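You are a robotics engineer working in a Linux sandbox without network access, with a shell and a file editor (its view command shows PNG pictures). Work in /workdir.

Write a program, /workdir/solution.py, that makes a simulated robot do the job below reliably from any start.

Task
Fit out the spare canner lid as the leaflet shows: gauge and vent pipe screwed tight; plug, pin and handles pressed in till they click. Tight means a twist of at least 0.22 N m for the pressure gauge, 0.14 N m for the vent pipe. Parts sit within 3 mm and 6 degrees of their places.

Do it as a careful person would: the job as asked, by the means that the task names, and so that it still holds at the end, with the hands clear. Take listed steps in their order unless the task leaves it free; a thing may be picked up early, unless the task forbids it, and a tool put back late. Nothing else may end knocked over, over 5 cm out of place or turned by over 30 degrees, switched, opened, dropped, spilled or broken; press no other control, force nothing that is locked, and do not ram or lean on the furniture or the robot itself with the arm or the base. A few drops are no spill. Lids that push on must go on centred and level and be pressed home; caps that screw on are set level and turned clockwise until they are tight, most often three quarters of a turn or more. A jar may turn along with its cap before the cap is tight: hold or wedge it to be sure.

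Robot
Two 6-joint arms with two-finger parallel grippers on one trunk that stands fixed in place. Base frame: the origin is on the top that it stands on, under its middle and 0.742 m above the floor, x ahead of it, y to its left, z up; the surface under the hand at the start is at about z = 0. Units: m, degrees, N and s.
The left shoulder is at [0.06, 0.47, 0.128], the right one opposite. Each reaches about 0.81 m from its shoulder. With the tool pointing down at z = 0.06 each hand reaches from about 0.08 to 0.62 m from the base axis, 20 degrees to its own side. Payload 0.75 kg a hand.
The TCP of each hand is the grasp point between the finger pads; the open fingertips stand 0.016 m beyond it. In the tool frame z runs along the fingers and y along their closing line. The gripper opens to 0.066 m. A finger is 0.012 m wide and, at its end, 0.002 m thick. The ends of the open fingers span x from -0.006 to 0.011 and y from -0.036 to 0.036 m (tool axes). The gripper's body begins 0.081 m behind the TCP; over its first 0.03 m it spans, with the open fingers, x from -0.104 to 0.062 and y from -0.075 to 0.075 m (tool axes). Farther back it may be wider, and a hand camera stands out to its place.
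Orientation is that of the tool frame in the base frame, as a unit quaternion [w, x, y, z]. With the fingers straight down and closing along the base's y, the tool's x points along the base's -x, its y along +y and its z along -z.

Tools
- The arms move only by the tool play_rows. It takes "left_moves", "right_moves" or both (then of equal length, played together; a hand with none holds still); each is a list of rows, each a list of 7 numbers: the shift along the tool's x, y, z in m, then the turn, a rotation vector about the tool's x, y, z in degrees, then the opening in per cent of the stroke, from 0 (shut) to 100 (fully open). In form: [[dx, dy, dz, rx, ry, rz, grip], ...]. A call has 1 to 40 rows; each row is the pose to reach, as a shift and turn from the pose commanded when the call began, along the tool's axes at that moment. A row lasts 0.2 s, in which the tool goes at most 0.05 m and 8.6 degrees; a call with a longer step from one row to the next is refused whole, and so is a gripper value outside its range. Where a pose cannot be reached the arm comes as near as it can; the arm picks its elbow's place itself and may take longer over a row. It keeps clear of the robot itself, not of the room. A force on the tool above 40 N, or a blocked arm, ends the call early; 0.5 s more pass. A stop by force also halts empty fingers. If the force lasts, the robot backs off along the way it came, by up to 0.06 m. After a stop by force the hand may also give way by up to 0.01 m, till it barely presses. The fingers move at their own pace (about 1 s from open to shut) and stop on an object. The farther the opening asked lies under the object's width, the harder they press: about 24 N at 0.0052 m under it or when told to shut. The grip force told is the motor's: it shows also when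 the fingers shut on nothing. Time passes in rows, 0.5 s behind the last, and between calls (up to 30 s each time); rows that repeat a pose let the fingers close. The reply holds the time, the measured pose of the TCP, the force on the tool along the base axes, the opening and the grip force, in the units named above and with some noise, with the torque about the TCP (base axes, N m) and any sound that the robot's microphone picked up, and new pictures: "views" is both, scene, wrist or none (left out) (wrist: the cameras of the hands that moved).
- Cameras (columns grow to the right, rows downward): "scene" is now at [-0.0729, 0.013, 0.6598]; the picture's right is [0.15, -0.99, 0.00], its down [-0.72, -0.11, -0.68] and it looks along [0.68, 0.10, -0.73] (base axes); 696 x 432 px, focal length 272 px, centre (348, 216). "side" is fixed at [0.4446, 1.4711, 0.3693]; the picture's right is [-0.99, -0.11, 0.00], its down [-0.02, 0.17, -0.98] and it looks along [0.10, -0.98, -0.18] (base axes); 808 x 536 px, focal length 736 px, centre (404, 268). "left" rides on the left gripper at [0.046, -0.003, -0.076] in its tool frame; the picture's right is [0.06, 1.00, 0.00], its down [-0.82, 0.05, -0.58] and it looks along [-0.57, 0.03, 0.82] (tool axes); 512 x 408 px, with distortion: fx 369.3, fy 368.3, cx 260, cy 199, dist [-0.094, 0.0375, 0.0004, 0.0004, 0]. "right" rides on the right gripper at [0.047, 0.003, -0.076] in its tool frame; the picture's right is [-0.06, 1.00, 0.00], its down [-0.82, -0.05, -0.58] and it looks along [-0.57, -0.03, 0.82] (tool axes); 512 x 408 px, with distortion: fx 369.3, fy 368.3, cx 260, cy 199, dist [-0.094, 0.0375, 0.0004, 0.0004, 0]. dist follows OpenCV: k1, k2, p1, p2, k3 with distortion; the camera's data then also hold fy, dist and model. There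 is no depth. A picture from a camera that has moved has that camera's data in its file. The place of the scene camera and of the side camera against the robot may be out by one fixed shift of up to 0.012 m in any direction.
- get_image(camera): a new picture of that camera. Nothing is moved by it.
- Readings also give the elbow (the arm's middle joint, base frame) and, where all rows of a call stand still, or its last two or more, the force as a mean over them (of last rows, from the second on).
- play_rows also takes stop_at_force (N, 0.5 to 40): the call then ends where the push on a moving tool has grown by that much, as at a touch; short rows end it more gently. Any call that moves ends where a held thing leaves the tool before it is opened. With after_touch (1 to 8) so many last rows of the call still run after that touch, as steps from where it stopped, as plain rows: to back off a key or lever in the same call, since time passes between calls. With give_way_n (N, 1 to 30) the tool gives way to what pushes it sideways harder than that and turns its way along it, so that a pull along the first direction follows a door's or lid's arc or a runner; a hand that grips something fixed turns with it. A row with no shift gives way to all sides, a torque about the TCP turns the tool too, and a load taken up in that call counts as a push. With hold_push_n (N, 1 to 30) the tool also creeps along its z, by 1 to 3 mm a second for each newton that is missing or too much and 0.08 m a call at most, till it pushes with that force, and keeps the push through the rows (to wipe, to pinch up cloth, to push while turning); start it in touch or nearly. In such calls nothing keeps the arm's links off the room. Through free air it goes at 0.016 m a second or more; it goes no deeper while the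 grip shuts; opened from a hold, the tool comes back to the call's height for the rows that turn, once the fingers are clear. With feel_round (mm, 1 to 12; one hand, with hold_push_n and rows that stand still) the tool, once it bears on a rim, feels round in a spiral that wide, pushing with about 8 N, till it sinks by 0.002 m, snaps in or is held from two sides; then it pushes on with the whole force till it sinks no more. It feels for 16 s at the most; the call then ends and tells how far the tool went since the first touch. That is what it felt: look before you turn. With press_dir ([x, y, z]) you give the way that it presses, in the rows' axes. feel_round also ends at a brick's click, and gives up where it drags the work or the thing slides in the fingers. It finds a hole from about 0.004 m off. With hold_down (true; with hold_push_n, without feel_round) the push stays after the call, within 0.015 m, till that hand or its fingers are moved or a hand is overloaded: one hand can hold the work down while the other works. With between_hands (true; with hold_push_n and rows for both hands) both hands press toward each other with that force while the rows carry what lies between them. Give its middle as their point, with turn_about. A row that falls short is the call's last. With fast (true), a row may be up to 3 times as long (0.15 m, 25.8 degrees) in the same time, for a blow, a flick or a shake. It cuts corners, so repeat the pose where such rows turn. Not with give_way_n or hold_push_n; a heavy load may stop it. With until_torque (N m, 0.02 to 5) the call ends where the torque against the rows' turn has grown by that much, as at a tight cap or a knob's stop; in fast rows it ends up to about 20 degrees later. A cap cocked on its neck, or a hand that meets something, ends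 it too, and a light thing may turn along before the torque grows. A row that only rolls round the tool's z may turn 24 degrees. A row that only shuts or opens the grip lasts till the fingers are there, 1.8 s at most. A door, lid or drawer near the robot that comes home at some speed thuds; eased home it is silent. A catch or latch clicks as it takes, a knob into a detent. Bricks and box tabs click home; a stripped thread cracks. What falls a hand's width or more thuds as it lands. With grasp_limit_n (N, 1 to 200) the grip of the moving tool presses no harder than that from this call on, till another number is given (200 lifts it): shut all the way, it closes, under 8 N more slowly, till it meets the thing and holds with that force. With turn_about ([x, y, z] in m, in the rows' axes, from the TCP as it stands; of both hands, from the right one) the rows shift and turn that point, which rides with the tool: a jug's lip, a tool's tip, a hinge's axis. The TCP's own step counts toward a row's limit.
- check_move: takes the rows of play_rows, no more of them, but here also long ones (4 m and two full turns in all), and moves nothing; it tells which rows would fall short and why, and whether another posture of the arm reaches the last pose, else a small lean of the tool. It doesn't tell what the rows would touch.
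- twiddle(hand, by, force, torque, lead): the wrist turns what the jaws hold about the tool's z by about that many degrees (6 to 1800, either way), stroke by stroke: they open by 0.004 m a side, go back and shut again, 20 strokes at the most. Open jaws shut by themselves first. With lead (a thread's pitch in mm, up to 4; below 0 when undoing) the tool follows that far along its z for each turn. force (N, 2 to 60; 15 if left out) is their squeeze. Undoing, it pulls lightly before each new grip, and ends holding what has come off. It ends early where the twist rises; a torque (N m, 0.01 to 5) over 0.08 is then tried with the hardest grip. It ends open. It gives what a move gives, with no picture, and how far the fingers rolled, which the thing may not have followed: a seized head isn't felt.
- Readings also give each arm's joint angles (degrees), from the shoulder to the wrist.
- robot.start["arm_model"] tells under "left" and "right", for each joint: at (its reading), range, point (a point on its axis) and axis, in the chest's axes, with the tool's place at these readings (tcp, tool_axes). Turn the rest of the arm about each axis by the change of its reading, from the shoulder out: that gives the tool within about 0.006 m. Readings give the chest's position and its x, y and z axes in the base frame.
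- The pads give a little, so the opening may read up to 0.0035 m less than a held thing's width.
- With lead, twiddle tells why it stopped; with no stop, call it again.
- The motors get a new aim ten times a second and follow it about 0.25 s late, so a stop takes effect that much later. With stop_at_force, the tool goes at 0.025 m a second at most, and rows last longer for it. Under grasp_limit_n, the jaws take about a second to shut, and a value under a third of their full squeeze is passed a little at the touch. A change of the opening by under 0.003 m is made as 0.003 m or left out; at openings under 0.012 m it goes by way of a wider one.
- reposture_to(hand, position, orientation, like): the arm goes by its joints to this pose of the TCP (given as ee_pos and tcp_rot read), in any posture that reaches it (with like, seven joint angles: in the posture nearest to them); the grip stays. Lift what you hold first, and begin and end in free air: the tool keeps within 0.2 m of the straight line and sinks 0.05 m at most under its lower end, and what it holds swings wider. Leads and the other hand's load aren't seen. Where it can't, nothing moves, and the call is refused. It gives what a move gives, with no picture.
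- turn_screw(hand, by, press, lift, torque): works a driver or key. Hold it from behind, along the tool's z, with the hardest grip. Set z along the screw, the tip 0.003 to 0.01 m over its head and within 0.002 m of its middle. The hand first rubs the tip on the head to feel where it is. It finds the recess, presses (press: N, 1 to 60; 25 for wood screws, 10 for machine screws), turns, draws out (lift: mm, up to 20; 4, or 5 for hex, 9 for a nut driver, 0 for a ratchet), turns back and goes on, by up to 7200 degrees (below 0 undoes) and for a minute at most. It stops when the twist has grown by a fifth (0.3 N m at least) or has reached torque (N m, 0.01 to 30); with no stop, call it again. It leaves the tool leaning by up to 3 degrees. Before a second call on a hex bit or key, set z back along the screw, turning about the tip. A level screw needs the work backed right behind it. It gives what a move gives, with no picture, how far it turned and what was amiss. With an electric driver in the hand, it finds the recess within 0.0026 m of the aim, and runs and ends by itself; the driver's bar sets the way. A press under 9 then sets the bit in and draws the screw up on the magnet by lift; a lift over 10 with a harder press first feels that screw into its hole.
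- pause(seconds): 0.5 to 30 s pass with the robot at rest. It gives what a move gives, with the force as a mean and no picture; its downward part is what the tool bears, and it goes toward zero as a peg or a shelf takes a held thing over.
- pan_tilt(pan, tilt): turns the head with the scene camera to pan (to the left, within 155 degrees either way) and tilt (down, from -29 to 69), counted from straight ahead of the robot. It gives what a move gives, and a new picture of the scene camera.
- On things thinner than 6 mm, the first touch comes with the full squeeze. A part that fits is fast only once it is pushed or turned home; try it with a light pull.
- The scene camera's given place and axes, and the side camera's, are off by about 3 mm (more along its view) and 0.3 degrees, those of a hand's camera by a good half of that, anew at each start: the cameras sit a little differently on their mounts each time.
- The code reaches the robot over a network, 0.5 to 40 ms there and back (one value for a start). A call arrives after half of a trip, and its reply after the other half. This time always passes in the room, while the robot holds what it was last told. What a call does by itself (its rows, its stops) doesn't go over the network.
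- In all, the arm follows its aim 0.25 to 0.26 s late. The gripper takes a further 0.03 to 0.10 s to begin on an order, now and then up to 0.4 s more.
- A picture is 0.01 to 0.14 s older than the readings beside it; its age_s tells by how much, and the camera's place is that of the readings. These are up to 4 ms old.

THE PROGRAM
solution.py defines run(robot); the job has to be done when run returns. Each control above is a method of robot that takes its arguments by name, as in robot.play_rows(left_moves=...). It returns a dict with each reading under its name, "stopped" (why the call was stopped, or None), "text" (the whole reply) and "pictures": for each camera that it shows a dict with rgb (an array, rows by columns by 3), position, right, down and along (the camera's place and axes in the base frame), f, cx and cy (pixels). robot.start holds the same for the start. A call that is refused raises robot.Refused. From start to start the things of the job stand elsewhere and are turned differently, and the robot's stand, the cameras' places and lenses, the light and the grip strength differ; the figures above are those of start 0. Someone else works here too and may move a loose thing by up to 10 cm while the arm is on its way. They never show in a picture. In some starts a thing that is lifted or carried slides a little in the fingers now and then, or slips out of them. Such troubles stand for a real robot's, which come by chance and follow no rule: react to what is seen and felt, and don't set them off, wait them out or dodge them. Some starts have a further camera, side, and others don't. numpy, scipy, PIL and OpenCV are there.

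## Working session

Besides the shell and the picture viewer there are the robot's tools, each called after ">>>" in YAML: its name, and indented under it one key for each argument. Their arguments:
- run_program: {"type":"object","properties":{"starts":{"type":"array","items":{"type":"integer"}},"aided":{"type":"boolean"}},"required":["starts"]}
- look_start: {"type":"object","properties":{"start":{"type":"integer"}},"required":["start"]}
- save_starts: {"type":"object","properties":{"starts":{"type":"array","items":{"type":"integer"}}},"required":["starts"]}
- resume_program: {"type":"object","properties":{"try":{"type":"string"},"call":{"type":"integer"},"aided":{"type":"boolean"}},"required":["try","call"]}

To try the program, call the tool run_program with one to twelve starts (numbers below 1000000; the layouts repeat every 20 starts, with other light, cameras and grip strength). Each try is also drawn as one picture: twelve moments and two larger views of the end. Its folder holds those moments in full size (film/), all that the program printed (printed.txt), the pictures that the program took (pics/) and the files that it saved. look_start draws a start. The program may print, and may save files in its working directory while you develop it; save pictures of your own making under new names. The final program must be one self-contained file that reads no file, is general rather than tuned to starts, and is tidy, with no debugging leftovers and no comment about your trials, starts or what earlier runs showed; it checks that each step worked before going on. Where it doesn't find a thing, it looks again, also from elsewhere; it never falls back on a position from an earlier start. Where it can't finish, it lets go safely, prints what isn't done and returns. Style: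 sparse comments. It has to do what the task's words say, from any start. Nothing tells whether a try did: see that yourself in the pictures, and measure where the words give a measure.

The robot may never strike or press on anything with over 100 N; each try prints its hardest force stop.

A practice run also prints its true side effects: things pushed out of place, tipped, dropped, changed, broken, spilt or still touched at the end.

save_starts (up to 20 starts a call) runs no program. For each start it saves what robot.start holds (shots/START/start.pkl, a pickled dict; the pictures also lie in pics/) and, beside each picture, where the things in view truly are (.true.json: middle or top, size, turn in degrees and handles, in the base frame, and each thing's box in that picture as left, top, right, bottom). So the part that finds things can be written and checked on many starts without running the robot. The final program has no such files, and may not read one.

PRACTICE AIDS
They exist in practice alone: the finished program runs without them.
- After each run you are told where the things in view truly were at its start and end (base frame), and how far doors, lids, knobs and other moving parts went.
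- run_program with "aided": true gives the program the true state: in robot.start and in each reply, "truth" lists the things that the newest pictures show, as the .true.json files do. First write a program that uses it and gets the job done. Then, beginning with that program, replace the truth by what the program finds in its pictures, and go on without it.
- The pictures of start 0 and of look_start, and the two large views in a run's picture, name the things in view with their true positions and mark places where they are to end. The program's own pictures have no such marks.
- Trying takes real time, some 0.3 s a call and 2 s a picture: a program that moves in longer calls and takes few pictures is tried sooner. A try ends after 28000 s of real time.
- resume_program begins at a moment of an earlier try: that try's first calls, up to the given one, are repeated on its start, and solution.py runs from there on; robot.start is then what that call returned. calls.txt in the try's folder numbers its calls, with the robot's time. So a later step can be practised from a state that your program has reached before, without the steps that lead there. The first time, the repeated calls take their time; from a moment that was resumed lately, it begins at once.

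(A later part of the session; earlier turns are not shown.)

```bash
cd /workdir && sed -n 1200,1850p solution.py
```

```text
# ---------------------------------------------------------------- the job

class Wrench:
    """A hand that stands over a part on its stud and turns it, stroke by stroke, with the last joint."""

    def __init__(self, job, arm, part):
        self.arm, self.part, kind = arm, part, part.kind
        grasp = part.grasp = Grasp(kind, 0, 0, 0, 4.5 if kind.round else 13)
        grasp.opening = grasp.width + 9 * MM if kind.round else STROKE
        postures = [q for q in (arm.joints(part.T @ spin(Z, a) @ grasp.T) for a in (0, 180)) if q is not None]
        if not postures:
            raise Trouble('out of reach')
        self.posture, self.square, planner = postures[0][:5], deg(postures[0][5]), Planner(job, arm, part)
        runs = itertools.groupby(range(-168, 169, 4),
                                 lambda roll: planner.room([self.over(roll)], grasp.opening) > 3.5 * MM)
        window = max((list(run) for free, run in runs if free), key=len, default=[])
        if len(window) < (5 if kind.round else 55):
            raise Trouble('no room to turn it')
        self.low, self.high = window[0], window[-1]
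        arm.fingers(grasp.opening)
        job.go(arm, arm.joints(self.over(self.first_roll(), 0.042), margin=0))
        arm.slide(self.over(self.first_roll(), 0.022), step=0.006)

    def over(self, roll, height=0.0):
        return shift(Z * height) @ self.arm.tool(np.r_[self.posture, rad(roll)])

    def first_roll(self):
        return self.low + (0 if self.part.kind.round else (self.square - self.low) % 180)

    def take_hold(self, roll):
        arm, grasp = self.arm, self.part.grasp
        if abs(deg(arm.q[5]) - roll) > 3 or not arm.opening:
            arm.fingers(grasp.opening)
            if not self.part.kind.round:
                arm.slide(self.over(deg(arm.q[5]), 0.022), step=0.008)
            arm.roll(roll, 20)
        if (arm.tool() - self.over(roll))[2, 3] > 4 * MM:
            arm.slide(self.over(roll), step=0.004)
        arm.settle(self.over(roll), within=(0.8, 0.8, 1), tilt=2, tries=5)
        arm.fingers(0)
        self.square = deg(arm.q[5])
        if not grasp.fits(arm.gap):
            raise Trouble('missed')

    def turned(self):
        by = deg(self.arm.q[5]) - self.square
        self.part.T, self.square = self.part.T @ spin(Z, -by), self.square + by
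        return by

    def start(self, back):
        """Press the part onto its thread and turn it back by up to so many degrees, as long as it runs freely."""
        arm = self.arm
        self.take_hold(self.low + back + (self.square - self.low - back) % 180)
        arm.slide(shift(-Z * 2 * MM) @ arm.tool(), step=0.001, touching=True)
        arm.bear(6, np.zeros(3))
        for _ in range(int(back) + 3):
            if deg(arm.q[5]) < self.square - back + 0.5 or arm.torque < -0.22:
                break
            arm.play([arm.aim - ROLL * rad(1)] * 2)
        self.turned()

    def tighten(self):
        """The joint's own friction shows in the torque, so a good deal more than needed is asked for."""
        arm, needed = self.arm, self.part.kind.torque
        total, wanted, least = 0, 1.5 * needed + 0.1, needed + 0.11
        while total < 1500:
            if total or not arm.holds():
                self.take_hold(self.first_roll())
            stopped = arm.roll(self.high, 7, may_stop=True, until_torque=needed + 0.07)
            most = arm.torque
            for _ in range(5 * stopped):
                if most > wanted or arm.aim[5] > rad(self.high + 2) or not arm.holds():
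                    break
                arm.play([arm.aim + ROLL * rad(2)] * 2)
                most = max(most, arm.torque)
            total += max(self.turned(), 20)
            if not self.part.grasp.fits(arm.gap):
                raise Trouble('the fingers slid off')
            if most > wanted:
                print(f'The {self.part.kind.name} is tight: the wrist reads {most:.2f} N m.')
                return
            if most > least:
                wanted = max(wanted - 0.025, least)
        raise Trouble('it does not get tight')


class Job:
    def __init__(self, robot):
        self.faults = Trouble, robot.Refused
        self.arms = {side: Arm(robot, side) for side in ('left', 'right')}
        self.lid, self.leaflet = np.eye(4), behind_leaflet(12, 70)
        self.weight = Part(WEIGHT, 'left', (0, 72, 73.2))
        self.parts = [Part(WASHER, 'right', (0, 0, 56.4), holder=(100, -310, 22)),
                      Part(GAUGE, 'right', (0, 0, 60.4)),
                      Part(VENT, 'left', (0, 72, 55.3), holder=(110, 235, 32)),
                      self.weight,
                      Part(RING, 'left', (0, 72, 77.3), holder=(25, 235, 23.5)),
                      Part(RING, 'left', (0, 72, 84.3), holder=(25, 320, 23.5)),
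                      Part(PLUG, 'right', (0, -72, 54.4)),
                      Part(PIN, 'right', (-72, 0, 54.3)),
                      Part(HANDLE, 'left', (0, 160.4, 28.2)),
                      Part(HANDLE, 'right', (0, -160.4, 28.2))]

    # the scene, and getting about in it

    def other(self, arm):
        return self.arms['right' if arm.side == 'left' else 'left']

    def clicks(self):
        return sum(arm.clicks for arm in self.arms.values())

    def known(self, without=None):
        solids = BOARD + HOLDERS + placed(LID, self.lid) + [s for arm in self.arms.values() for s in stand_solids(arm)]
        return solids + [solid for part in self.parts if part is not without for solid in part.solids()]

    def scene(self, arm, without=None):
        """Everything that this arm has to keep clear of."""
        return self.known(without) + self.leaflet + arm_solids(self.other(arm))

    def seat(self, part):
        seat = self.lid @ part.seat
        if part.kind is RING and self.weight.done:
            seat[:2, 3] = self.weight.middle()[:2]
        return seat

    def on_seat(self, part):
        """The part on its seat, turned as it is now."""
        return self.seat(part) @ spin(Z, yaw_of(inv(self.seat(part)) @ part.T))

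    def on_ground(self, points):
        """Where the middles of small parts would be, under these points."""
        ground = BOARD + [solid for solid in placed(LID, self.lid) if solid.half[0] > 0.025]
        return lifted(points * [1, 1, 0] + Z * 0.012, ground) + Z * 0.008

    def go(self, arm, q, held=None):
        load = np.zeros((0, 3)) if held is None else apply(held.in_hand, held.kind.hull[::3])
        stops = None if q is None else Planner(self, arm, held).route(q, load)
        if stops is None:
            raise Trouble('no free way')
        arm.swing(*stops)

    def park(self, arm):
        if np.abs(arm.q - arm.parking).max() > rad(4):
            self.go(arm, arm.parking)

    def use(self, side):
        self.park(self.other(self.arms[side]))
        return self.arms[side]

    def use_nearer(self, part):
        part.side = min(self.arms, key=lambda side: norm(self.arms[side].base[:3, 3] - part.middle()))
        return self.use(part.side)

    # looking

    def calibrate(self, arm):
        g = arm.sign
        plan = [((0, 0.04 * g, 0.04), -60 * g, -5, 0.33), ((0, 0.06 * g, 0.04), -10 * g, -15, 0.25),
                ((0, 0.16 * g, 0.03), 10 * g, 10, 0.24), ((0, 0.06 * g, 0.04), -75 * g, 25, 0.24),
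                ((0, 0.07 * g, 0.04), -120 * g, -15, 0.23), ((0, 0.14 * g, 0.03), -170 * g, 0, 0.25)]
        for point, yaw, pitch, distance in plan * 2:
            q = arm.joints(arm.aimed_at(np.array(point), yaw, pitch, distance if arm.sightings else 0.33))
            if q is None or len(arm.sightings) == len(plan):
                continue
            arm.swing(q)
            view = arm.look()
            if not arm.sightings:
                arm.sight, (arm.finger_info, arm.finger_pull) = view, view.mount_from_fingers()
            fit = locate(LID, view, *((0.02, 3) if arm.sightings else (0.13, 12)))
            if fit.quality > 0.42:
                arm.calibrate(view, fit)
        arm.swing(arm.parking)
        if len(arm.sightings) < 3:
            raise Trouble('cannot find the lid')

    def find_leaflet(self):
        """Parts may lie close beside the leaflet; until its corner is seen it gets a wide berth."""
        views, known = self.look_round(self.use('right'), np.array([0.19, 0, 0.03]), 0.1), self.known()
        fits = [Fit(LEAFLET, on_table(locate(LEAFLET, view, 0.048, 3, known).T), views,
                    spread((10, 10, 0.3), (0.05, 0.05, 2)), (16, 10, 6, 4, 3, 2), known) for view in views]
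        fit = max(fits, key=lambda fit: fit.quality, default=None)
        if fit and fit.quality > 0.6 and fit.count > 150:
            self.leaflet = placed(behind_leaflet(6, 8), fit.T)

    def recognise(self, part, views, spot, expected=()):
        """The best fit of a part near a spot; its quality counts colour and support too."""
        kind, known = part.kind, self.known(part)
        twins = [other.middle() for other in self.parts
                 if other.kind is kind and other is not part and other.T is not None]
        guesses = expected or search(kind, views, spot, known)
        if kind in (HANDLE, PLUG, PIN) and not expected:
            head = kind.grips[0][0]
            guesses += [T @ head @ spin(X, 180) @ inv(head) for T in guesses[:3]]
        reaches = (10, 8, 6, 4, 3, 2, 2) if kind.radius > 0.03 else (6, 4, 3, 2, 2)
        fits = [Fit(kind.shape, T, views, spread(8, 15), reaches, known, slop=1) for T in guesses]
        for fit in fits:
            fit.T = tidy(kind, fit.T)
            middle = apply(fit.T, kind.middle)
            apart = [norm(middle - twin) for twin in twins] + [solid.distance(middle) for solid in self.leaflet]
            fit.quality = merit(kind, fit, views, known) * (min(apart) > 3.5 * MM)
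        return max(fits, key=lambda fit: fit.quality)

    def survey(self, side, wanted, more):
        """Look over one side from above; every loose part there gets leads to where it may lie."""
        arm = self.use(side)
        more = more if arm.surveys else 0

        def area(step):
            xs, ys = np.arange(-0.225 - more, 0.255 + more, step), np.arange(0.015 - more, 0.47 + more, step)
            spots = self.on_ground(np.array([(x, y * arm.sign, 0) for x in xs for y in ys]))
            clear = nearest(self.leaflet + stand_solids(arm), spots) > 0.015
            return spots[clear & (np.hypot(*spots.T[:2]) > (0 if more else 0.145))]

        views, spots = [], area(0.004)
        for q in Planner(self, arm).overviews(area(0.03), (0, 30, 15, 45)[arm.surveys % 4]):
            stops = Planner(self, arm).route(q)
            if stops:
                arm.swing(*stops)
                arm.fingers(STROKE)
                views.append(arm.look())
        arm.surveys += 1
        loose = [part for part in self.parts if part is wanted or part.side == side and not part.placed]
        for part in loose:
            part.leads, part.T = part.holder if part.T is None else [part.middle()], None
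        if wanted.tried:
            wanted.leads = wanted.leads + wanted.falls + [apply(self.seat(wanted), wanted.kind.middle)]
        for part in sorted(loose, key=lambda part: (CLEAREST_FIRST.index(part.kind), part is wanted)):
            self.sight(part, views, spots)

    def suspects(self, part, views, spots):
        """Its leads, then things of its sort beside the known ones, then on top of those."""
        known, stands = self.known(), [solid for arm in self.arms.values() for solid in stand_solids(arm)]
        small = [solid for solid in known if solid.half[0] < 0.08] + stands
        yield from part.leads
        yield from blobs(part.kind, views, [view.silhouette(small) for view in views], spots, 3 + len(part.duds) // 3)
        masks = [view.lines(known) | view.silhouette(stands + self.leaflet) for view in views]
        yield from blobs(part.kind, views, masks, spots, 5 + len(part.duds) // 3)

    def sight(self, part, views, spots):
        kind, fits, seen = part.kind, [], []
        for spot in self.suspects(part, views, spots):
            near = [view for view in views if view.shows(spot)]
            if not near or any(norm(spot - other) < 0.3 * kind.radius for other in seen):
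                continue
            around = spot + kind.hull[::5] - kind.middle
            near.sort(key=lambda view: norm(view.T[:3, 3] - spot) - view.shows(around).mean())
            seen.append(spot)
            fit = self.recognise(part, near[:3], spot)
            fit.quality *= 0.8 ** sum(norm(apply(fit.T, kind.middle) - dud) < 0.02 for dud in part.duds)
            fits.append(fit)
            if len(near) > 1 and fit.quality > 0.7:
                break
        fits = sorted((fit for fit in fits if fit.quality > 0.38), key=lambda fit: -fit.quality)[:3]
        part.T, part.leads = fits[0].T if fits else None, [apply(fit.T, kind.middle) for fit in fits]

    def look_round(self, arm, spot, radius):
        views = []
        for stops in itertools.islice(Planner(self, arm).viewpoints(spot, radius), 3):
            arm.swing(*stops)
            arm.fingers(STROKE)
            views.append(arm.look())
        return views

    def track_lid(self, views, reach=0.03, turn=15):
        """The lid may slide on its board, and what is fitted to it goes along. Tells whether it was found."""
        hiding = [solid for part in self.parts for solid in part.solids()]
        hiding += [solid for part in self.parts if part.in_hand is not None
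                   for solid in placed(part.kind.shape, self.arms[part.side].tool() @ part.in_hand)]

        def fitted(T):
            prior = spread((3, 3, 0.02), (0.01, 0.01, 1))
            return Fit(LID, T, views, prior, (8, 6, 4, 3, 2), hiding, slop=0.05, spacing=5)

        def worth(fit):
            return fit.quality - np.abs(untwist(inv(self.lid) @ fit.T)) @ [1, 1, 0, 0, 0, 0.1] * 0.12 / reach

        fits = [fitted(self.lid)]
        if fits[0].count < 50:
            return True
        if fits[0].quality < 0.52:
            moves = [on_table(locate(placed(LID, self.lid), view, reach, turn, hiding).T) for view in views]
            fits += [fitted(move @ self.lid) for move in moves]
        fit = max(fits, key=worth)
        if fit.quality < 0.38 + 5 / (fit.count + 1):
            return False
        for part in self.parts:
            if part.done:
                part.T = fit.T @ inv(self.lid) @ part.T
        self.lid = fit.T
        return True

    def find_lid(self, arm, held=None):
        """Look for the lid from farther off."""
        for yaw in (-60, -100, -20):
            self.go(arm, arm.joints(arm.aimed_at(np.array([0, 0.04 * arm.sign, 0.04]), yaw * arm.sign, -5, 0.33)), held)
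            if self.track_lid([arm.look()], 0.12, 45):
                return
        raise Trouble('cannot find the lid')

    def examine(self, part, spot, least=0.42):
        """Look at a spot closely from three sides; tells whether the part is there."""
        if abs(spot[1]) > 0.19:
< truncated lines 305-346 >
...5) if part.kind is WEIGHT else (3.8, 8)
        return (norm(off[:2, 3]) < mm * MM and -4 * MM < off[2, 3] < drop + 3.2 * MM
                and angle(off[:3, 2], Z) < degrees and (part.kind is not HANDLE or abs(off[1, 0]) < 0.12))

    # handling

    def pick(self, part, grasp):
        arm, kind = self.arms[part.side], part.kind
        part.tried.append(part.T @ grasp.T)
        arm.fingers(grasp.opening)
        self.go(arm, arm.joints(part.T @ grasp.T @ shift(-Z * 0.045)))
        view, known = arm.look(), self.known(part)
        alone = Fit(kind.shape, part.T, [view], spread(1.5, 2), (8, 6, 4, 3, 2), known)
        both = Fit(kind.shape, part.T, part.views + [view] * 2, spread(3, 5), others=known, slop=1.5)
        if alone.count > 30 and (alone.quality < 0.3 or norm(apply(alone.T, kind.middle) - part.middle()) > 5 * MM):
            raise Trouble('it has moved')
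        part.T, part.grasp = both.T, grasp
        at = part.T @ grasp.T
        arm.slide(at @ shift(-Z * 0.012), step=0.008)
        arm.settle(at @ shift(-Z * 0.012), grasp.pad, within=(1.2, 1.2, 2), tilt=1.5, tries=4)
        arm.slide(at, step=0.003)
        arm.settle(at, grasp.pad, within=(0.7, 0.7, 0.7), tries=6)
        part.taken_at, part.taken_from, part.clicks = arm.tool(), part.T, self.clicks()
        if norm(apply(part.taken_at, grasp.pad) - apply(at, grasp.pad)) > 3 * MM:
            raise Trouble('something is in the way')
        arm.fingers(0)
        if not grasp.fits(arm.gap):
            raise Trouble('missed')
        arm.slide(shift(Z * 0.014) @ part.taken_at, step=0.005)
        if part.placed and (arm.tool() - part.taken_at)[2, 3] < 4 * MM:
            raise Trouble('it is stuck')
        arm.slide(shift(Z * 0.035) @ part.taken_at, step=0.005)
        gripped = inv(part.taken_at) @ part.T
        part.in_hand, part.T, part.placed = gripped, None, False
        self.check_hold(part)
        if norm((part.in_hand - gripped) @ grasp.frame[:, 3]) > 6.5 * MM:
            raise Trouble('it is sliding out of the fingers')

    def check_hold(self, part):
        """See how the part sits in the fingers now. The pads keep it centred and square to them."""
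        arm, grasp = self.arms[part.side], part.grasp
        view = arm.look()
        if not grasp.fits(arm.gap):
            raise Trouble('it slipped')
        held = part.in_hand @ grasp.frame
        held = shift(-Y * held[1, 3]) @ held @ pose(rot(rotvec(turn_onto(Y, held[1, :3])) * grasp.squared))
        shape, guess = placed(part.kind.shape, inv(grasp.frame)), arm.tool() @ held
        prior = spread((1.5, 0.3, 1.5), np.where(grasp.squared, 0.2, 3))
        ray = np.r_[unit(apply(inv(guess), view.T[:3, 3])), 0, 0, 0]

        def fitted(reach, x=0, z=0, pitch=0, depth=1.0):
            fit = Fit(shape, guess @ shift(np.array([x, 0, z]) * MM) @ spin(Y, pitch), [view],
                      prior + np.outer(ray, ray) / (depth * MM) ** 2, (reach, min(reach, 6), 4, 3, 2))
            change = untwist(inv(guess) @ fit.T)
            return fit.quality - 8 * norm(change[:3]) - 12 * abs(change @ ray) - 0.2 * norm(change[3:]), fit

        fits = [fitted(reach, depth=depth) for reach in (4, 8, 16) for depth in (0.1, 1)]
        if max(fits, key=by_cost)[0] < 0.6:
            fits += [fitted(12, pitch=pitch) for pitch in (-24, -12, 12, 24)]
            fits += [fitted(12, x, z) for x, z in itertools.product((-5, 0, 5), repeat=2)]
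        fit = max(fits, key=by_cost)[1]
        part.in_hand = inv(arm.tool()) @ (fit.T if fit.quality > 0.25 else guess) @ inv(grasp.frame)
        return view

    def hover(self, part, places):
        """Bring a held part over the handiest of the places; returns that place and the view of it."""
        arm = self.arms[part.side]
        for _ in range(4):
            grasp = copy.copy(part.grasp)
            grasp.T = inv(part.in_hand)
            place = Planner(self, arm, part).best_place(places, grasp, held=True)[1]
            if place is None:
                break
            self.go(arm, arm.joints(shift(Z * (part.kind.entry + 0.02)) @ place @ grasp.T, margin=0), part)
            view = self.check_hold(part)
            change = untwist(grasp.T @ part.in_hand)
            if norm(change[:3]) < 4 * MM and norm(change[3:]) < rad(5):
                return place, view
        raise Trouble('it sits badly in the fingers')

    def lower(self, part, target, gate):
        """Let a held part down, lined up exactly as it passes the gate; tells if it got through."""
        arm, entry, tip = self.arms[part.side], part.kind.entry, part.in_hand[:3, 3]

        def at(height):
            return shift(Z * height) @ target @ inv(part.in_hand)

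        def height():
            return (arm.tool() @ part.in_hand - target)[2, 3]

        stages = [(entry + 4 * MM, 0.8)]
        if gate:
            stages += [(gate + 4 * MM, 0.6), (gate + 1.5 * MM, 0.45)][int(gate >= entry):]
        for h, within in stages:
            arm.slide(at(h), step=0.004)
            arm.settle(at(h), tip, within=(within, within, 0.9), tries=8)
        for h in np.linspace(h, -3 * MM if gate else -1.5 * MM, 2 + int(h / 0.003))[1:]:
            arm.slide(at(h), step=0.002, touching=True)
            if height() < 0.8 * MM or height() - h > (4.5 if abs(height() - gate) < 2.5 * MM else 7) * MM:
                break
        arm.relax()
        through = max(3 * MM, gate - 6 * MM if not part.kind.finish else 0) if gate else 6 * MM
        if height() > through and gate and part.kind not in (WASHER, RING):
            arm.feel()
        return height() < through

    def line_up(self, part, view, target):
        """The target as this hand's camera sees it now, or None if the lid has moved."""
        assembly = placed(LID, self.lid) + [solid for other in self.parts if other.done for solid in other.solids()]
        held = placed(part.kind.shape, view.arm.tool() @ part.in_hand)
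        fit = Fit(assembly, np.eye(4), [view], spread(0.5, 0.15), others=held)
        aside = (apply(fit.T, target[:3, 3]) - target[:3, 3]) * [1, 1, 0]
        if fit.quality > 0.4 and fit.count > 60:
            return shift(aside) @ target
        before = self.seat(part)
        if not self.track_lid([view]):
            self.find_lid(view.arm, part)
            return None
        return target if norm((self.seat(part) - before)[:3, 3]) < 2 * MM else None

    def put(self, part, places):
        """Set a held part down in one of the places, or without any, on its seat."""
        arm, kind = self.arms[part.side], part.kind
        gate = 0 if places else kind.entry
        if gate and kind is RING:
            gate = (self.weight.T - self.seats(part)[0])[2, 3] + WEIGHT_SHOULDER
        for attempt in range(5):
            target, view = self.hover(part, places or self.seats(part))
            if gate:
                target = self.line_up(part, view, target)
                if target is None:
                    continue
                target = shift(apply(spin(Z, 100 * attempt), X) * 1.2 * MM * (attempt > 1)) @ target
            if self.lower(part, target, gate):
                part.T, part.in_hand, part.placed = arm.tool() @ part.in_hand, None, not places
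                return self.withdraw(arm, part.grasp.opening)
            arm.slide(shift(Z * (kind.entry + 0.02)) @ target @ inv(part.in_hand), step=0.004)
        raise Trouble('it does not go on')

    def withdraw(self, arm, opening):
        arm.fingers(opening)
        for way in (-arm.tool()[:3, 2], Z):
            with contextlib.suppress(*self.faults):
                return arm.slide(shift(way * 0.04) @ arm.tool(), step=0.006)

    def put_back(self, part):
        """Take a held part back to where it came from, or else let it down where it is."""
        arm = self.arms[part.side]
        was, now = (apply(T, part.kind.hull)[:, 2].min() for T in (part.taken_from, part.taken_at @ part.in_hand))
        back = shift(Z * max(was - now, 0)) @ part.taken_at
        try:
            if norm((arm.tool() - back)[:2, 3]) > 0.01:
                arm.slide(shift(Z * 0.02) @ arm.tool(), step=0.005)
                self.go(arm, arm.joints(shift(Z * 0.035) @ back, margin=0), part)
            arm.slide(shift(Z * MM) @ back, step=0.003)
        except self.faults:
            for _ in range(3 * arm.holds()):
                arm.push(2)
        arm.relax()
        part.T = arm.tool() @ part.in_hand

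    def recover(self, part):
        """After a mishap: put back what the hand still holds, let go and back off."""
        arm = self.arms[part.side]
        arm.relax()
        if part.in_hand is not None and arm.holds():
            self.put_back(part)
        elif part.in_hand is not None:
            part.falls = list(self.on_ground(apply(arm.tool() @ part.in_hand, [part.kind.middle])))
        part.in_hand = None
        if arm.holds() or Planner(self, arm).room([arm.tool()], STROKE) < 0.02:
            self.withdraw(arm, min(arm.gap + 12 * MM, STROKE) if arm.holds() else arm.opening)

    def press(self, part):
        """Press a part home with both fingertips side by side, harder and harder until it clicks."""
        arm, gap = self.use_nearer(part), 7 * MM
        planner, top = Planner(self, arm, part), apply(part.T, 2 * part.kind.middle)
        tools = [shift(top) @ facing(yaw) @ shift(-FINGERTIP) for yaw in range(0, 360, 20)]
        costs = [(planner.strain([T, shift(Z * 0.03) @ T]), T) for T in tools if planner.room([T], gap) > 4 * MM]
        at = min((option for option in costs if option[0] is not None), key=by_cost, default=(0, None))[1]
        if at is None:
            raise Trouble('no room to press it')
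        arm.fingers(gap)
        self.go(arm, arm.joints(shift(Z * 0.03) @ at))
        arm.slide(shift(Z * 3 * MM) @ at, step=0.006)
        arm.settle(shift(Z * 3 * MM) @ at, FINGERTIP, within=(0.7, 0.7, 1.2), tries=8)
        arm.slide(at, step=0.001, touching=True)
        for force in range(4, 60, 4):
            stopped = arm.bear(force, FINGERTIP)
            if stopped or self.clicks() > part.clicks or arm.force[2] > 31:
                break
        arm.relax()
        self.withdraw(arm, gap)
        if self.clicks() == part.clicks:
            raise Trouble('it does not click')

    def screw(self, part):
        """Turn a part that stands on its stud until it is tight, and see that it went down."""
        arm = self.use_nearer(part)
        part.T = self.on_seat(part)
        wrench = Wrench(self, arm, part)
        back = (GAUGE_HEADING + THREAD_LEAD_IN - yaw_of(inv(self.lid) @ part.T)) % 180
        if part.kind is GAUGE:
            wrench.start(back if back < 25 else 0)
        wrench.tighten()
        self.withdraw(arm, part.grasp.opening)
        if not (self.examine(part, part.middle()) and self.seated(part, drop=0)):
            raise Trouble('it is not screwed down')

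    def seats(self, part):
        """Where the part may be let go on the lid."""
        headings = (0, 180) if part.kind is HANDLE else range(0, 360, 15)
        if part.kind is GAUGE and part.turned_right:
            headings = [GAUGE_HEADING]
        return [shift(Z * part.kind.drop) @ self.seat(part) @ spin(Z, a) for a in headings]

    def move(self, part):
        """Take the part to its seat, or else to where it can be grasped better."""
        for side, cramped in itertools.product((part.side, self.other(self.arms[part.side]).side), (False, True)):
            planner = Planner(self, self.use(side), part, cramped)
            for part.turned_right in (True, False) if part.kind is GAUGE and len(part.tried) < 7 else (False,):
                grasp, places = planner.plan(self.seats(part))
                if grasp:
                    part.side = side
                    self.pick(part, grasp)
                    return self.put(part, places)
        part.duds, part.T, part.placed = [part.middle()], None, False
        raise Trouble('no way to grasp it')

    def fit_out(self, part):
        """Look at the part and do what it needs next, until it is fitted."""
        trouble = None
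        for _ in range(16):
            try:
                if trouble:
                    self.recover(part)
                    trouble = None
                self.find(part)
                if self.seated(part):
                    part.placed = True
                    if part.kind.finish:
                        getattr(self, part.kind.finish)(part)
                    part.done, part.views = True, []
                    return
                self.move(part)
            except self.faults as fault:
                trouble = fault
                print(f'The {part.kind.name} needs another go: {fault}.')
        if trouble:
            self.recover(part)
        raise Lost(f'could not fit the {part.kind.name}: {trouble or "it does not stay in its place"}')

    def inspect(self):
        """Look over the finished lid; a part that seems out of place is looked at closely."""
        for side in self.arms:
            arm = self.use(side)
            views = self.look_round(arm, np.array([0, 0.09 * arm.sign, 0.06]), 0.08)
            self.track_lid(views)
            for part in self.parts:
                if part.kind not in (WASHER, VENT) and (part.seat[1, 3] > 0) == (side == 'left'):
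                    fit = self.recognise(part, views, part.middle(), [part.T])
                    moved = norm(apply(fit.T, part.kind.middle) - part.middle())
                    if fit.quality < 0.35 or moved > 3 * MM:
                        part.done = self.examine(part, part.middle()) and self.seated(part)

    def run(self):
        for arm in self.arms.values():
            arm.swing(arm.parking)
        for arm in self.arms.values():
            self.calibrate(arm)
        self.find_leaflet()
        for _ in range(3):
            for part in self.parts:
                if not part.done:
                    self.fit_out(part)
            self.inspect()
            if all(part.done for part in self.parts):
                return

    def stand_clear(self):
        """Put down whatever is held and take both hands away from the work."""
        for part in self.parts:
            if part.in_hand is not None:
                with contextlib.suppress(*self.faults):
                    self.recover(part)
        for arm, attempt in itertools.product(self.arms.values(), range(3)):
            with contextlib.suppress(*self.faults):
                if arm.holds() or attempt and np.abs(arm.q - arm.parking).max() > rad(4):
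                    arm.relax()
                    self.withdraw(arm, min(arm.gap + 12 * MM, STROKE))
                self.park(arm)


def run(robot):
    job = Job(robot)
    try:
        job.run()
    except Exception as fault:
        print('Stopped:', fault)
    finally:
        job.stand_clear()
    missing = [part.kind.name for part in job.parts if not part.done]
    print('Not done: ' + ', '.join(missing) if missing else 'The lid is fitted out.')
```

>>> run_program:
  starts: [168,169,170,171,172,173]
  aided: false

```text
start 168: the program ran to its end; ended at 1829 s after 990 calls; force stops 0; side effects: none; picture: runs/056_start168/film.png
truly, at the start (base frame, m): gauge washer middle [0.445, -0.315, 0.022], turned -90.0 degrees; regulator weight middle [0.468, 0.404, 0.015], turned -157.0 degrees; weight ring middle [0.37, 0.23, 0.024], turned -90.0 degrees; weight ring middle [0.37, 0.315, 0.024], turned -90.0 degrees; pressure gauge middle [0.541, -0.097, 0.016], turned -32.0 degrees; vent pipe middle [0.241, 0.214, 0.026], turned 107.0 degrees; safety plug middle [0.532, -0.241, 0.01], turned -45.0 degrees; lock pin middle [0.477, -0.358, 0.02], turned -141.0 degrees; lid handle middle [0.237, 0.387, 0.015], turned -135.0 degrees; lid handle middle [0.282, -0.379, 0.02], turned 176.0 degrees; spare canner lid middle [0.345, -0.005, 0.042], turned -90.0 degrees; canner board middle [0.355, -0.005, 0.016], turned -90.0 degrees; canner leaflet middle [0.636, 0.232, 0.133], turned -90.0 degrees
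truly, at the end (base frame, m): gauge washer middle [0.344, -0.006, 0.058], turned -48.0 degrees; regulator weight middle [0.343, 0.066, 0.098], turned -129.0 degrees; weight ring middle [0.343, 0.066, 0.081], turned -148.0 degrees; weight ring middle [0.342, 0.066, 0.088], turned -157.0 degrees; pressure gauge middle [0.344, -0.006, 0.099], turned -88.0 degrees; vent pipe middle [0.343, 0.066, 0.075], turned -6.0 degrees; safety plug middle [0.344, -0.078, 0.064], turned -108.0 degrees; lock pin middle [0.272, -0.006, 0.067], turned 123.0 degrees; lid handle middle [0.343, 0.154, 0.039], turned -90.0 degrees; lid handle middle [0.344, -0.166, 0.039], turned 90.0 degrees
The gauge is tight: the wrist reads 0.64 N m.
The vent pipe is tight: the wrist reads 0.34 N m.
The lid is fitted out.

start 169: the program ran to its end; ended at 1634 s after 1239 calls; force stops 0; side effects: none; picture: runs/056_start169/film.png
truly, at the start (base frame, m): gauge washer middle [0.345, -0.315, 0.022], turned -90.0 degrees; regulator weight middle [0.192, 0.376, 0.031], turned 173.0 degrees; weight ring middle [0.27, 0.23, 0.024], turned -90.0 degrees; weight ring middle [0.27, 0.315, 0.024], turned -90.0 degrees; pressure gauge middle [0.357, -0.361, 0.023], turned -118.0 degrees; vent pipe middle [0.328, 0.343, 0.026], turned -160.0 degrees; safety plug middle [0.254, -0.272, 0.022], turned -38.0 degrees; lock pin middle [0.399, -0.224, 0.02], turned 92.0 degrees; lid handle middle [0.178, 0.254, 0.023], turned 46.0 degrees; lid handle middle [0.1, -0.251, 0.023], turned 57.0 degrees; spare canner lid middle [0.245, -0.005, 0.042], turned -90.0 degrees; canner board middle [0.255, -0.005, 0.016], turned -90.0 degrees; canner leaflet middle [0.525, 0.215, 0.133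], turned -90.0 degrees
truly, at the end (base frame, m): gauge washer middle [0.246, -0.006, 0.058], turned -126.0 degrees; regulator weight middle [0.245, 0.066, 0.098], turned 143.0 degrees; weight ring middle [0.245, 0.066, 0.081], turned -141.0 degrees; weight ring middle [0.244, 0.066, 0.088], turned -127.0 degrees; pressure gauge middle [0.245, -0.006, 0.099], turned -91.0 degrees; vent pipe middle [0.245, 0.066, 0.075], turned -23.0 degrees; safety plug middle [0.245, -0.078, 0.064], turned -20.0 degrees; lock pin middle [0.173, -0.005, 0.067], turned -114.0 degrees; lid handle middle [0.245, 0.154, 0.039], turned 90.0 degrees; lid handle middle [0.245, -0.166, 0.039], turned -90.0 degrees; canner leaflet middle [0.525, 0.215, 0.133], turned -90.0 degrees
The gauge is tight: the wrist reads 0.48 N m.
The vent pipe is tight: the wrist reads 0.32 N m.
The lid is fitted out.

start 170: the program ran to its end; ended at 1624 s after 802 calls; force stops 0; side effects: none; picture: runs/056_start170/film.png
truly, at the start (base frame, m): gauge washer middle [0.445, -0.365, 0.022], turned -90.0 degrees; regulator weight middle [0.284, 0.291, 0.037], turned 132.0 degrees; weight ring middle [0.37, 0.18, 0.024], turned -90.0 degrees; weight ring middle [0.37, 0.265, 0.024], turned -90.0 degrees; pressure gauge middle [0.406, -0.323, 0.023], turned -32.0 degrees; vent pipe middle [0.453, 0.261, 0.026], turned -171.0 degrees; safety plug middle [0.495, -0.383, 0.022], turned -144.0 degrees; lock pin middle [0.497, -0.272, 0.02], turned -144.0 degrees; lid handle middle [0.189, 0.171, 0.022], turned 67.0 degrees; lid handle middle [0.224, -0.365, 0.023], turned 57.0 degrees; spare canner lid middle [0.345, -0.055, 0.042], turned -90.0 degrees; canner board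 middle [0.355, -0.055, 0.016], turned -90.0 degrees; canner leaflet middle [0.633, 0.162, 0.133], turned -89.0 degrees
truly, at the end (base frame, m): gauge washer middle [0.344, -0.055, 0.058], turned -34.0 degrees; regulator weight middle [0.345, 0.017, 0.098], turned 107.0 degrees; weight ring middle [0.345, 0.016, 0.081], turned -144.0 degrees; weight ring middle [0.345, 0.016, 0.088], turned -177.0 degrees; pressure gauge middle [0.345, -0.056, 0.099], turned -89.0 degrees; vent pipe middle [0.345, 0.016, 0.075], turned 55.0 degrees; safety plug middle [0.344, -0.128, 0.064], turned -89.0 degrees; lock pin middle [0.273, -0.056, 0.067], turned 171.0 degrees; lid handle middle [0.345, 0.104, 0.039], turned 90.0 degrees; lid handle middle [0.344, -0.216, 0.039], turned 90.0 degrees
The gauge is tight: the wrist reads 0.53 N m.
The vent pipe is tight: the wrist reads 0.35 N m.
The lid is fitted out.

start 171: the program ran to its end; ended at 1774 s after 884 calls; force stops 0; side effects: none; picture: runs/056_start171/film.png
truly, at the start (base frame, m): gauge washer middle [0.445, -0.315, 0.022], turned -90.0 degrees; regulator weight middle [0.244, 0.402, 0.015], turned -179.0 degrees; weight ring middle [0.37, 0.23, 0.024], turned -90.0 degrees; weight ring middle [0.37, 0.315, 0.024], turned -90.0 degrees; pressure gauge middle [0.523, -0.137, 0.021], turned 63.0 degrees; vent pipe middle [0.482, 0.35, 0.026], turned 20.0 degrees; safety plug middle [0.411, -0.401, 0.01], turned -109.0 degrees; lock pin middle [0.467, -0.41, 0.007], turned -155.0 degrees; lid handle middle [0.255, 0.255, 0.023], turned -90.0 degrees; lid handle middle [0.2, -0.295, 0.023], turned -180.0 degrees; spare canner lid middle [0.345, -0.005, 0.042], turned -90.0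 degrees; canner board middle [0.355, -0.005, 0.016], turned -90.0 degrees; canner leaflet middle [0.625, 0.215, 0.133], turned -90.0 degrees
truly, at the end (base frame, m): gauge washer middle [0.344, -0.005, 0.058], turned -67.0 degrees; regulator weight middle [0.345, 0.066, 0.098], turned -56.0 degrees; weight ring middle [0.345, 0.067, 0.081], turned -139.0 degrees; weight ring middle [0.346, 0.066, 0.088], turned -156.0 degrees; pressure gauge middle [0.345, -0.005, 0.099], turned -98.0 degrees; vent pipe middle [0.345, 0.067, 0.075], turned -7.0 degrees; safety plug middle [0.344, -0.077, 0.064], turned -67.0 degrees; lock pin middle [0.273, -0.005, 0.067], turned -49.0 degrees; lid handle middle [0.346, 0.155, 0.039], turned -91.0 degrees; lid handle middle [0.344, -0.165, 0.039], turned 90.0 degrees
The gauge is tight: the wrist reads 0.69 N m.
The vent pipe is tight: the wrist reads 0.55 N m.
The lid is fitted out.

start 172: the program ran to its end; ended at 1978 s after 1027 calls; force stops 0; side effects: none; picture: runs/056_start172/film.png
truly, at the start (base frame, m): gauge washer middle [0.445, -0.315, 0.022], turned -90.0 degrees; regulator weight middle [0.474, 0.35, 0.037], turned 17.0 degrees; weight ring middle [0.37, 0.23, 0.024], turned -90.0 degrees; weight ring middle [0.37, 0.315, 0.024], turned -90.0 degrees; pressure gauge middle [0.547, -0.154, 0.011], turned 33.0 degrees; vent pipe middle [0.281, 0.331, 0.026], turned -65.0 degrees; safety plug middle [0.545, -0.226, 0.01], turned 113.0 degrees; lock pin middle [0.493, -0.405, 0.007], turned -19.0 degrees; lid handle middle [0.185, 0.259, 0.021], turned -111.0 degrees; lid handle middle [0.265, -0.291, 0.023], turned 165.0 degrees; spare canner lid middle [0.345, -0.005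, 0.042], turned -90.0 degrees; canner board middle [0.355, -0.005, 0.016], turned -90.0 degrees; canner leaflet middle [0.632, 0.255, 0.133], turned -90.0 degrees
truly, at the end (base frame, m): gauge washer middle [0.346, -0.004, 0.058], turned -52.0 degrees; regulator weight middle [0.346, 0.067, 0.098], turned -25.0 degrees; weight ring middle [0.346, 0.067, 0.081], turned -145.0 degrees; weight ring middle [0.346, 0.068, 0.088], turned -126.0 degrees; pressure gauge middle [0.346, -0.005, 0.099], turned -89.0 degrees; vent pipe middle [0.346, 0.067, 0.075], turned 50.0 degrees; safety plug middle [0.346, -0.077, 0.064], turned -21.0 degrees; lock pin middle [0.274, -0.005, 0.067], turned 137.0 degrees; lid handle middle [0.347, 0.155, 0.039], turned -90.0 degrees; lid handle middle [0.345, -0.165, 0.039], turned 90.0 degrees
The gauge needs another go: it is sliding out of the fingers.
The gauge needs another go: stopped in row 9 (right hand): the held thing left the tool; the commanded pose is now the measured one.
The gauge is tight: the wrist reads 0.58 N m.
The vent pipe is tight: the wrist reads 0.43 N m.
The lid is fitted out.

start 173: the program ran to its end; ended at 1879 s after 965 calls; force stops 0; side effects: none; picture: runs/056_start173/film.png
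truly, at the start (base frame, m): gauge washer middle [0.445, -0.315, 0.022], turned -90.0 degrees; regulator weight middle [0.485, 0.278, 0.037], turned -50.0 degrees; weight ring middle [0.37, 0.23, 0.024], turned -90.0 degrees; weight ring middle [0.37, 0.315, 0.024], turned -90.0 degrees; pressure gauge middle [0.533, -0.099, 0.018], turned 82.0 degrees; vent pipe middle [0.301, 0.415, 0.014], turned -116.0 degrees; safety plug middle [0.532, -0.308, 0.009], turned -114.0 degrees; lock pin middle [0.445, -0.35, 0.02], turned -168.0 degrees; lid handle middle [0.281, 0.259, 0.023], turned -26.0 degrees; lid handle middle [0.298, -0.296, 0.023], turned 153.0 degrees; spare canner lid middle [0.345, -0.005, 0.042], turned -90.0 degrees; canner board middle [0.355, -0.005, 0.016], turned -90.0 degrees; canner leaflet middle [0.633, 0.178, 0.133], turned -90.0 degrees
truly, at the end (base frame, m): gauge washer middle [0.344, -0.005, 0.058], turned -83.0 degrees; regulator weight middle [0.345, 0.066, 0.098], turned -84.0 degrees; weight ring middle [0.346, 0.066, 0.081], turned -141.0 degrees; weight ring middle [0.345, 0.066, 0.088], turned -155.0 degrees; pressure gauge middle [0.344, -0.006, 0.099], turned -91.0 degrees; vent pipe middle [0.345, 0.066, 0.075], turned -136.0 degrees; safety plug middle [0.344, -0.078, 0.064], turned -47.0 degrees; lock pin middle [0.272, -0.006, 0.067], turned 172.0 degrees; lid handle middle [0.345, 0.154, 0.039], turned 89.0 degrees; lid handle middle [0.344, -0.166, 0.039], turned 91.0 degrees
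The gauge is tight: the wrist reads 0.47 N m.
The vent pipe is tight: the wrist reads 0.33 N m.
The lid is fitted out.
```

View /workdir/runs/056_start171/film.png

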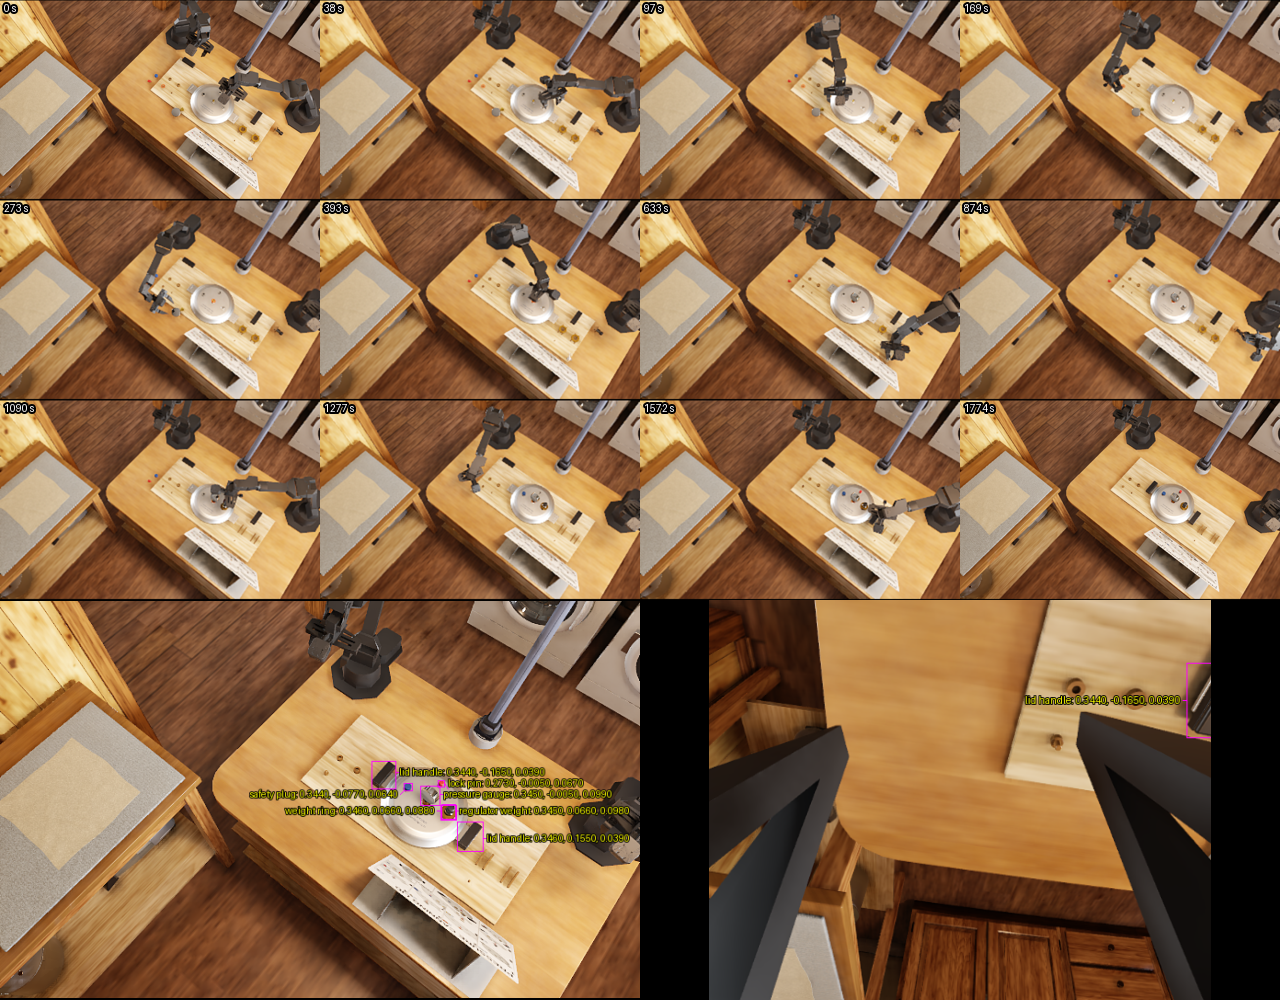

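```bash
cd /workdir && ls runs/056_start171 && cat runs/056_start171/printed.txt && grep -n -i -E "until_torque" runs/056_start171/calls.txt | cut -c1-260 | head -30; cat dev/hp.sh
```

```text
calls.txt
film
film.png
pics
printed.txt
solution.py
The gauge is tight: the wrist reads 0.69 N m.
The vent pipe is tight: the wrist reads 0.55 N m.
The lid is fitted out.
for f in /workdir/runs/$1_*/log.txt; do echo "$(basename $(dirname $f)) $(awk '/MARK before 1$/,0' $f | grep 'examine gauge' | tail -2 | sed 's/.*yaw//' | tr '\n' ' ') | $(grep '^[0-9|]*  *back ' $f | tail -3 | awk '{printf "%.0f:%s ",$3,$4}' | sed 's/-0\./-./g')| $(grep '^[0-9|]*  *bear ' $f | cut -d' ' -f5- | tr '\n' ' ') | $(grep ' stroke' $f | head -1 | cut -d' ' -f5-8) $(grep ' stroke' $f | tail -1 | awk '{print $3}') | $(awk '/MARK before 1$/,0' $f | grep '  to \|felt' | tail -1 | awk '{print $2}') $(grep -c TROUBLE $f)"; done
```

```bash
cd /workdir && head -3 runs/056_start171/calls.txt | cut -c1-300; awk '{print}' runs/056_start171/calls.txt | sed -n '150,330p' | cut -c1-200
```

```text
1 5.2 s play_rows
2 8.9 s play_rows
3 13.5 s play_rows
150 385.8 s play_rows
151 386.5 s play_rows
152 391.0 s play_rows
153 392.6 s play_rows
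154 394.3 s play_rows
155 395.2 s play_rows
156 396.7 s play_rows
157 397.9 s play_rows
158 399.0 s play_rows
159 399.9 s play_rows
160 400.8 s play_rows
161 401.8 s play_rows
162 402.7 s play_rows
163 403.6 s play_rows
164 404.5 s play_rows
165 405.5 s play_rows
166 406.4 s play_rows
167 407.3 s play_rows
168 408.2 s play_rows
169 409.1 s play_rows
170 410.1 s play_rows
171 411.0 s play_rows
172 411.9 s play_rows
173 412.9 s play_rows
174 413.8 s play_rows
175 414.7 s play_rows
176 421.8 s play_rows
177 423.6 s play_rows
178 424.9 s play_rows
179 427.6 s play_rows
180 429.4 s play_rows
181 430.3 s play_rows
182 431.2 s play_rows
183 432.2 s play_rows
184 433.2 s play_rows
185 434.7 s play_rows
186 440.6 s play_rows
187 442.4 s play_rows
188 443.7 s play_rows
189 446.4 s play_rows
190 448.5 s play_rows
191 449.5 s play_rows
192 450.4 s play_rows
193 451.3 s play_rows
194 452.3 s play_rows
195 453.2 s play_rows
196 454.7 s play_rows
197 460.6 s play_rows
198 462.2 s play_rows
199 463.5 s play_rows
200 466.2 s play_rows
201 468.4 s play_rows
202 469.3 s play_rows
203 470.2 s play_rows
204 471.7 s play_rows
205 477.7 s play_rows
206 479.2 s play_rows
207 480.5 s play_rows
208 483.3 s play_rows
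209 485.4 s play_rows
210 486.3 s play_rows
211 487.2 s play_rows
212 488.8 s play_rows
213 494.7 s play_rows
214 496.2 s play_rows
215 497.6 s play_rows
216 500.4 s play_rows
217 502.3 s play_rows
218 503.2 s play_rows
219 504.2 s play_rows
220 505.1 s play_rows
221 506.0 s play_rows
222 507.0 s play_rows
223 508.5 s play_rows
224 514.2 s play_rows
225 515.1 s play_rows
226 516.1 s play_rows
227 517.0 s play_rows
228 518.5 s play_rows
229 520.6 s play_rows
230 523.5 s play_rows
231 524.2 s play_rows
232 527.8 s play_rows
233 528.5 s play_rows
234 532.6 s play_rows
235 533.4 s play_rows
236 538.9 s play_rows
237 544.0 s play_rows
238 544.7 s play_rows
239 548.3 s play_rows
240 549.0 s play_rows
241 551.1 s play_rows
242 551.9 s play_rows
243 555.8 s play_rows
244 556.6 s play_rows
245 561.5 s play_rows
246 562.3 s play_rows
247 565.8 s play_rows
248 566.6 s play_rows
249 600.7 s play_rows
250 601.4 s play_rows
251 605.4 s play_rows
252 606.1 s play_rows
253 610.9 s play_rows
254 611.6 s play_rows
255 620.4 s play_rows
256 622.6 s play_rows
257 623.3 s play_rows
258 625.2 s play_rows
259 626.2 s play_rows
260 627.9 s play_rows
261 628.8 s play_rows
262 629.8 s play_rows
263 630.7 s play_rows
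264 631.7 s play_rows
265 633.0 s play_rows
266 634.4 s play_rows
267 636.1 s play_rows
268 636.8 s play_rows
269 642.6 s play_rows
270 643.4 s play_rows
271 645.3 s play_rows
272 646.3 s play_rows
273 647.2 s play_rows
274 648.1 s play_rows
275 649.1 s play_rows
276 650.0 s play_rows
277 650.9 s play_rows
278 652.0 s play_rows
279 652.9 s play_rows
280 653.8 s play_rows
281 654.7 s play_rows
282 655.9 s play_rows
283 657.0 s play_rows
284 658.1 s play_rows
285 659.7 s play_rows
286 661.8 s play_rows
287 664.8 s play_rows
288 666.1 s play_rows
289 666.9 s play_rows
290 670.6 s play_rows
291 671.4 s play_rows
292 676.0 s play_rows
293 676.7 s play_rows
294 678.6 s play_rows
295 682.4 s play_rows
296 683.9 s play_rows
297 685.9 s play_rows
298 686.8 s play_rows
299 687.7 s play_rows
300 688.6 s play_rows
301 689.8 s play_rows
302 692.7 s play_rows
303 693.8 s play_rows
304 695.4 s play_rows
305 696.3 s play_rows
306 697.2 s play_rows
307 698.2 s play_rows
308 699.1 s play_rows
309 700.2 s play_rows
310 703.2 s play_rows
311 704.3 s play_rows
312 705.9 s play_rows
313 707.0 s play_rows
314 710.8 s play_rows
315 711.9 s play_rows
316 713.6 s play_rows
317 714.5 s play_rows
318 715.5 s play_rows
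319 716.6 s play_rows
320 719.9 s play_rows
321 721.0 s play_rows
322 722.6 s play_rows
323 723.5 s play_rows
324 724.8 s play_rows
325 727.8 s play_rows
326 728.9 s play_rows
327 730.4 s play_rows
328 731.5 s play_rows
329 734.9 s play_rows
330 736.0 s play_rows
```

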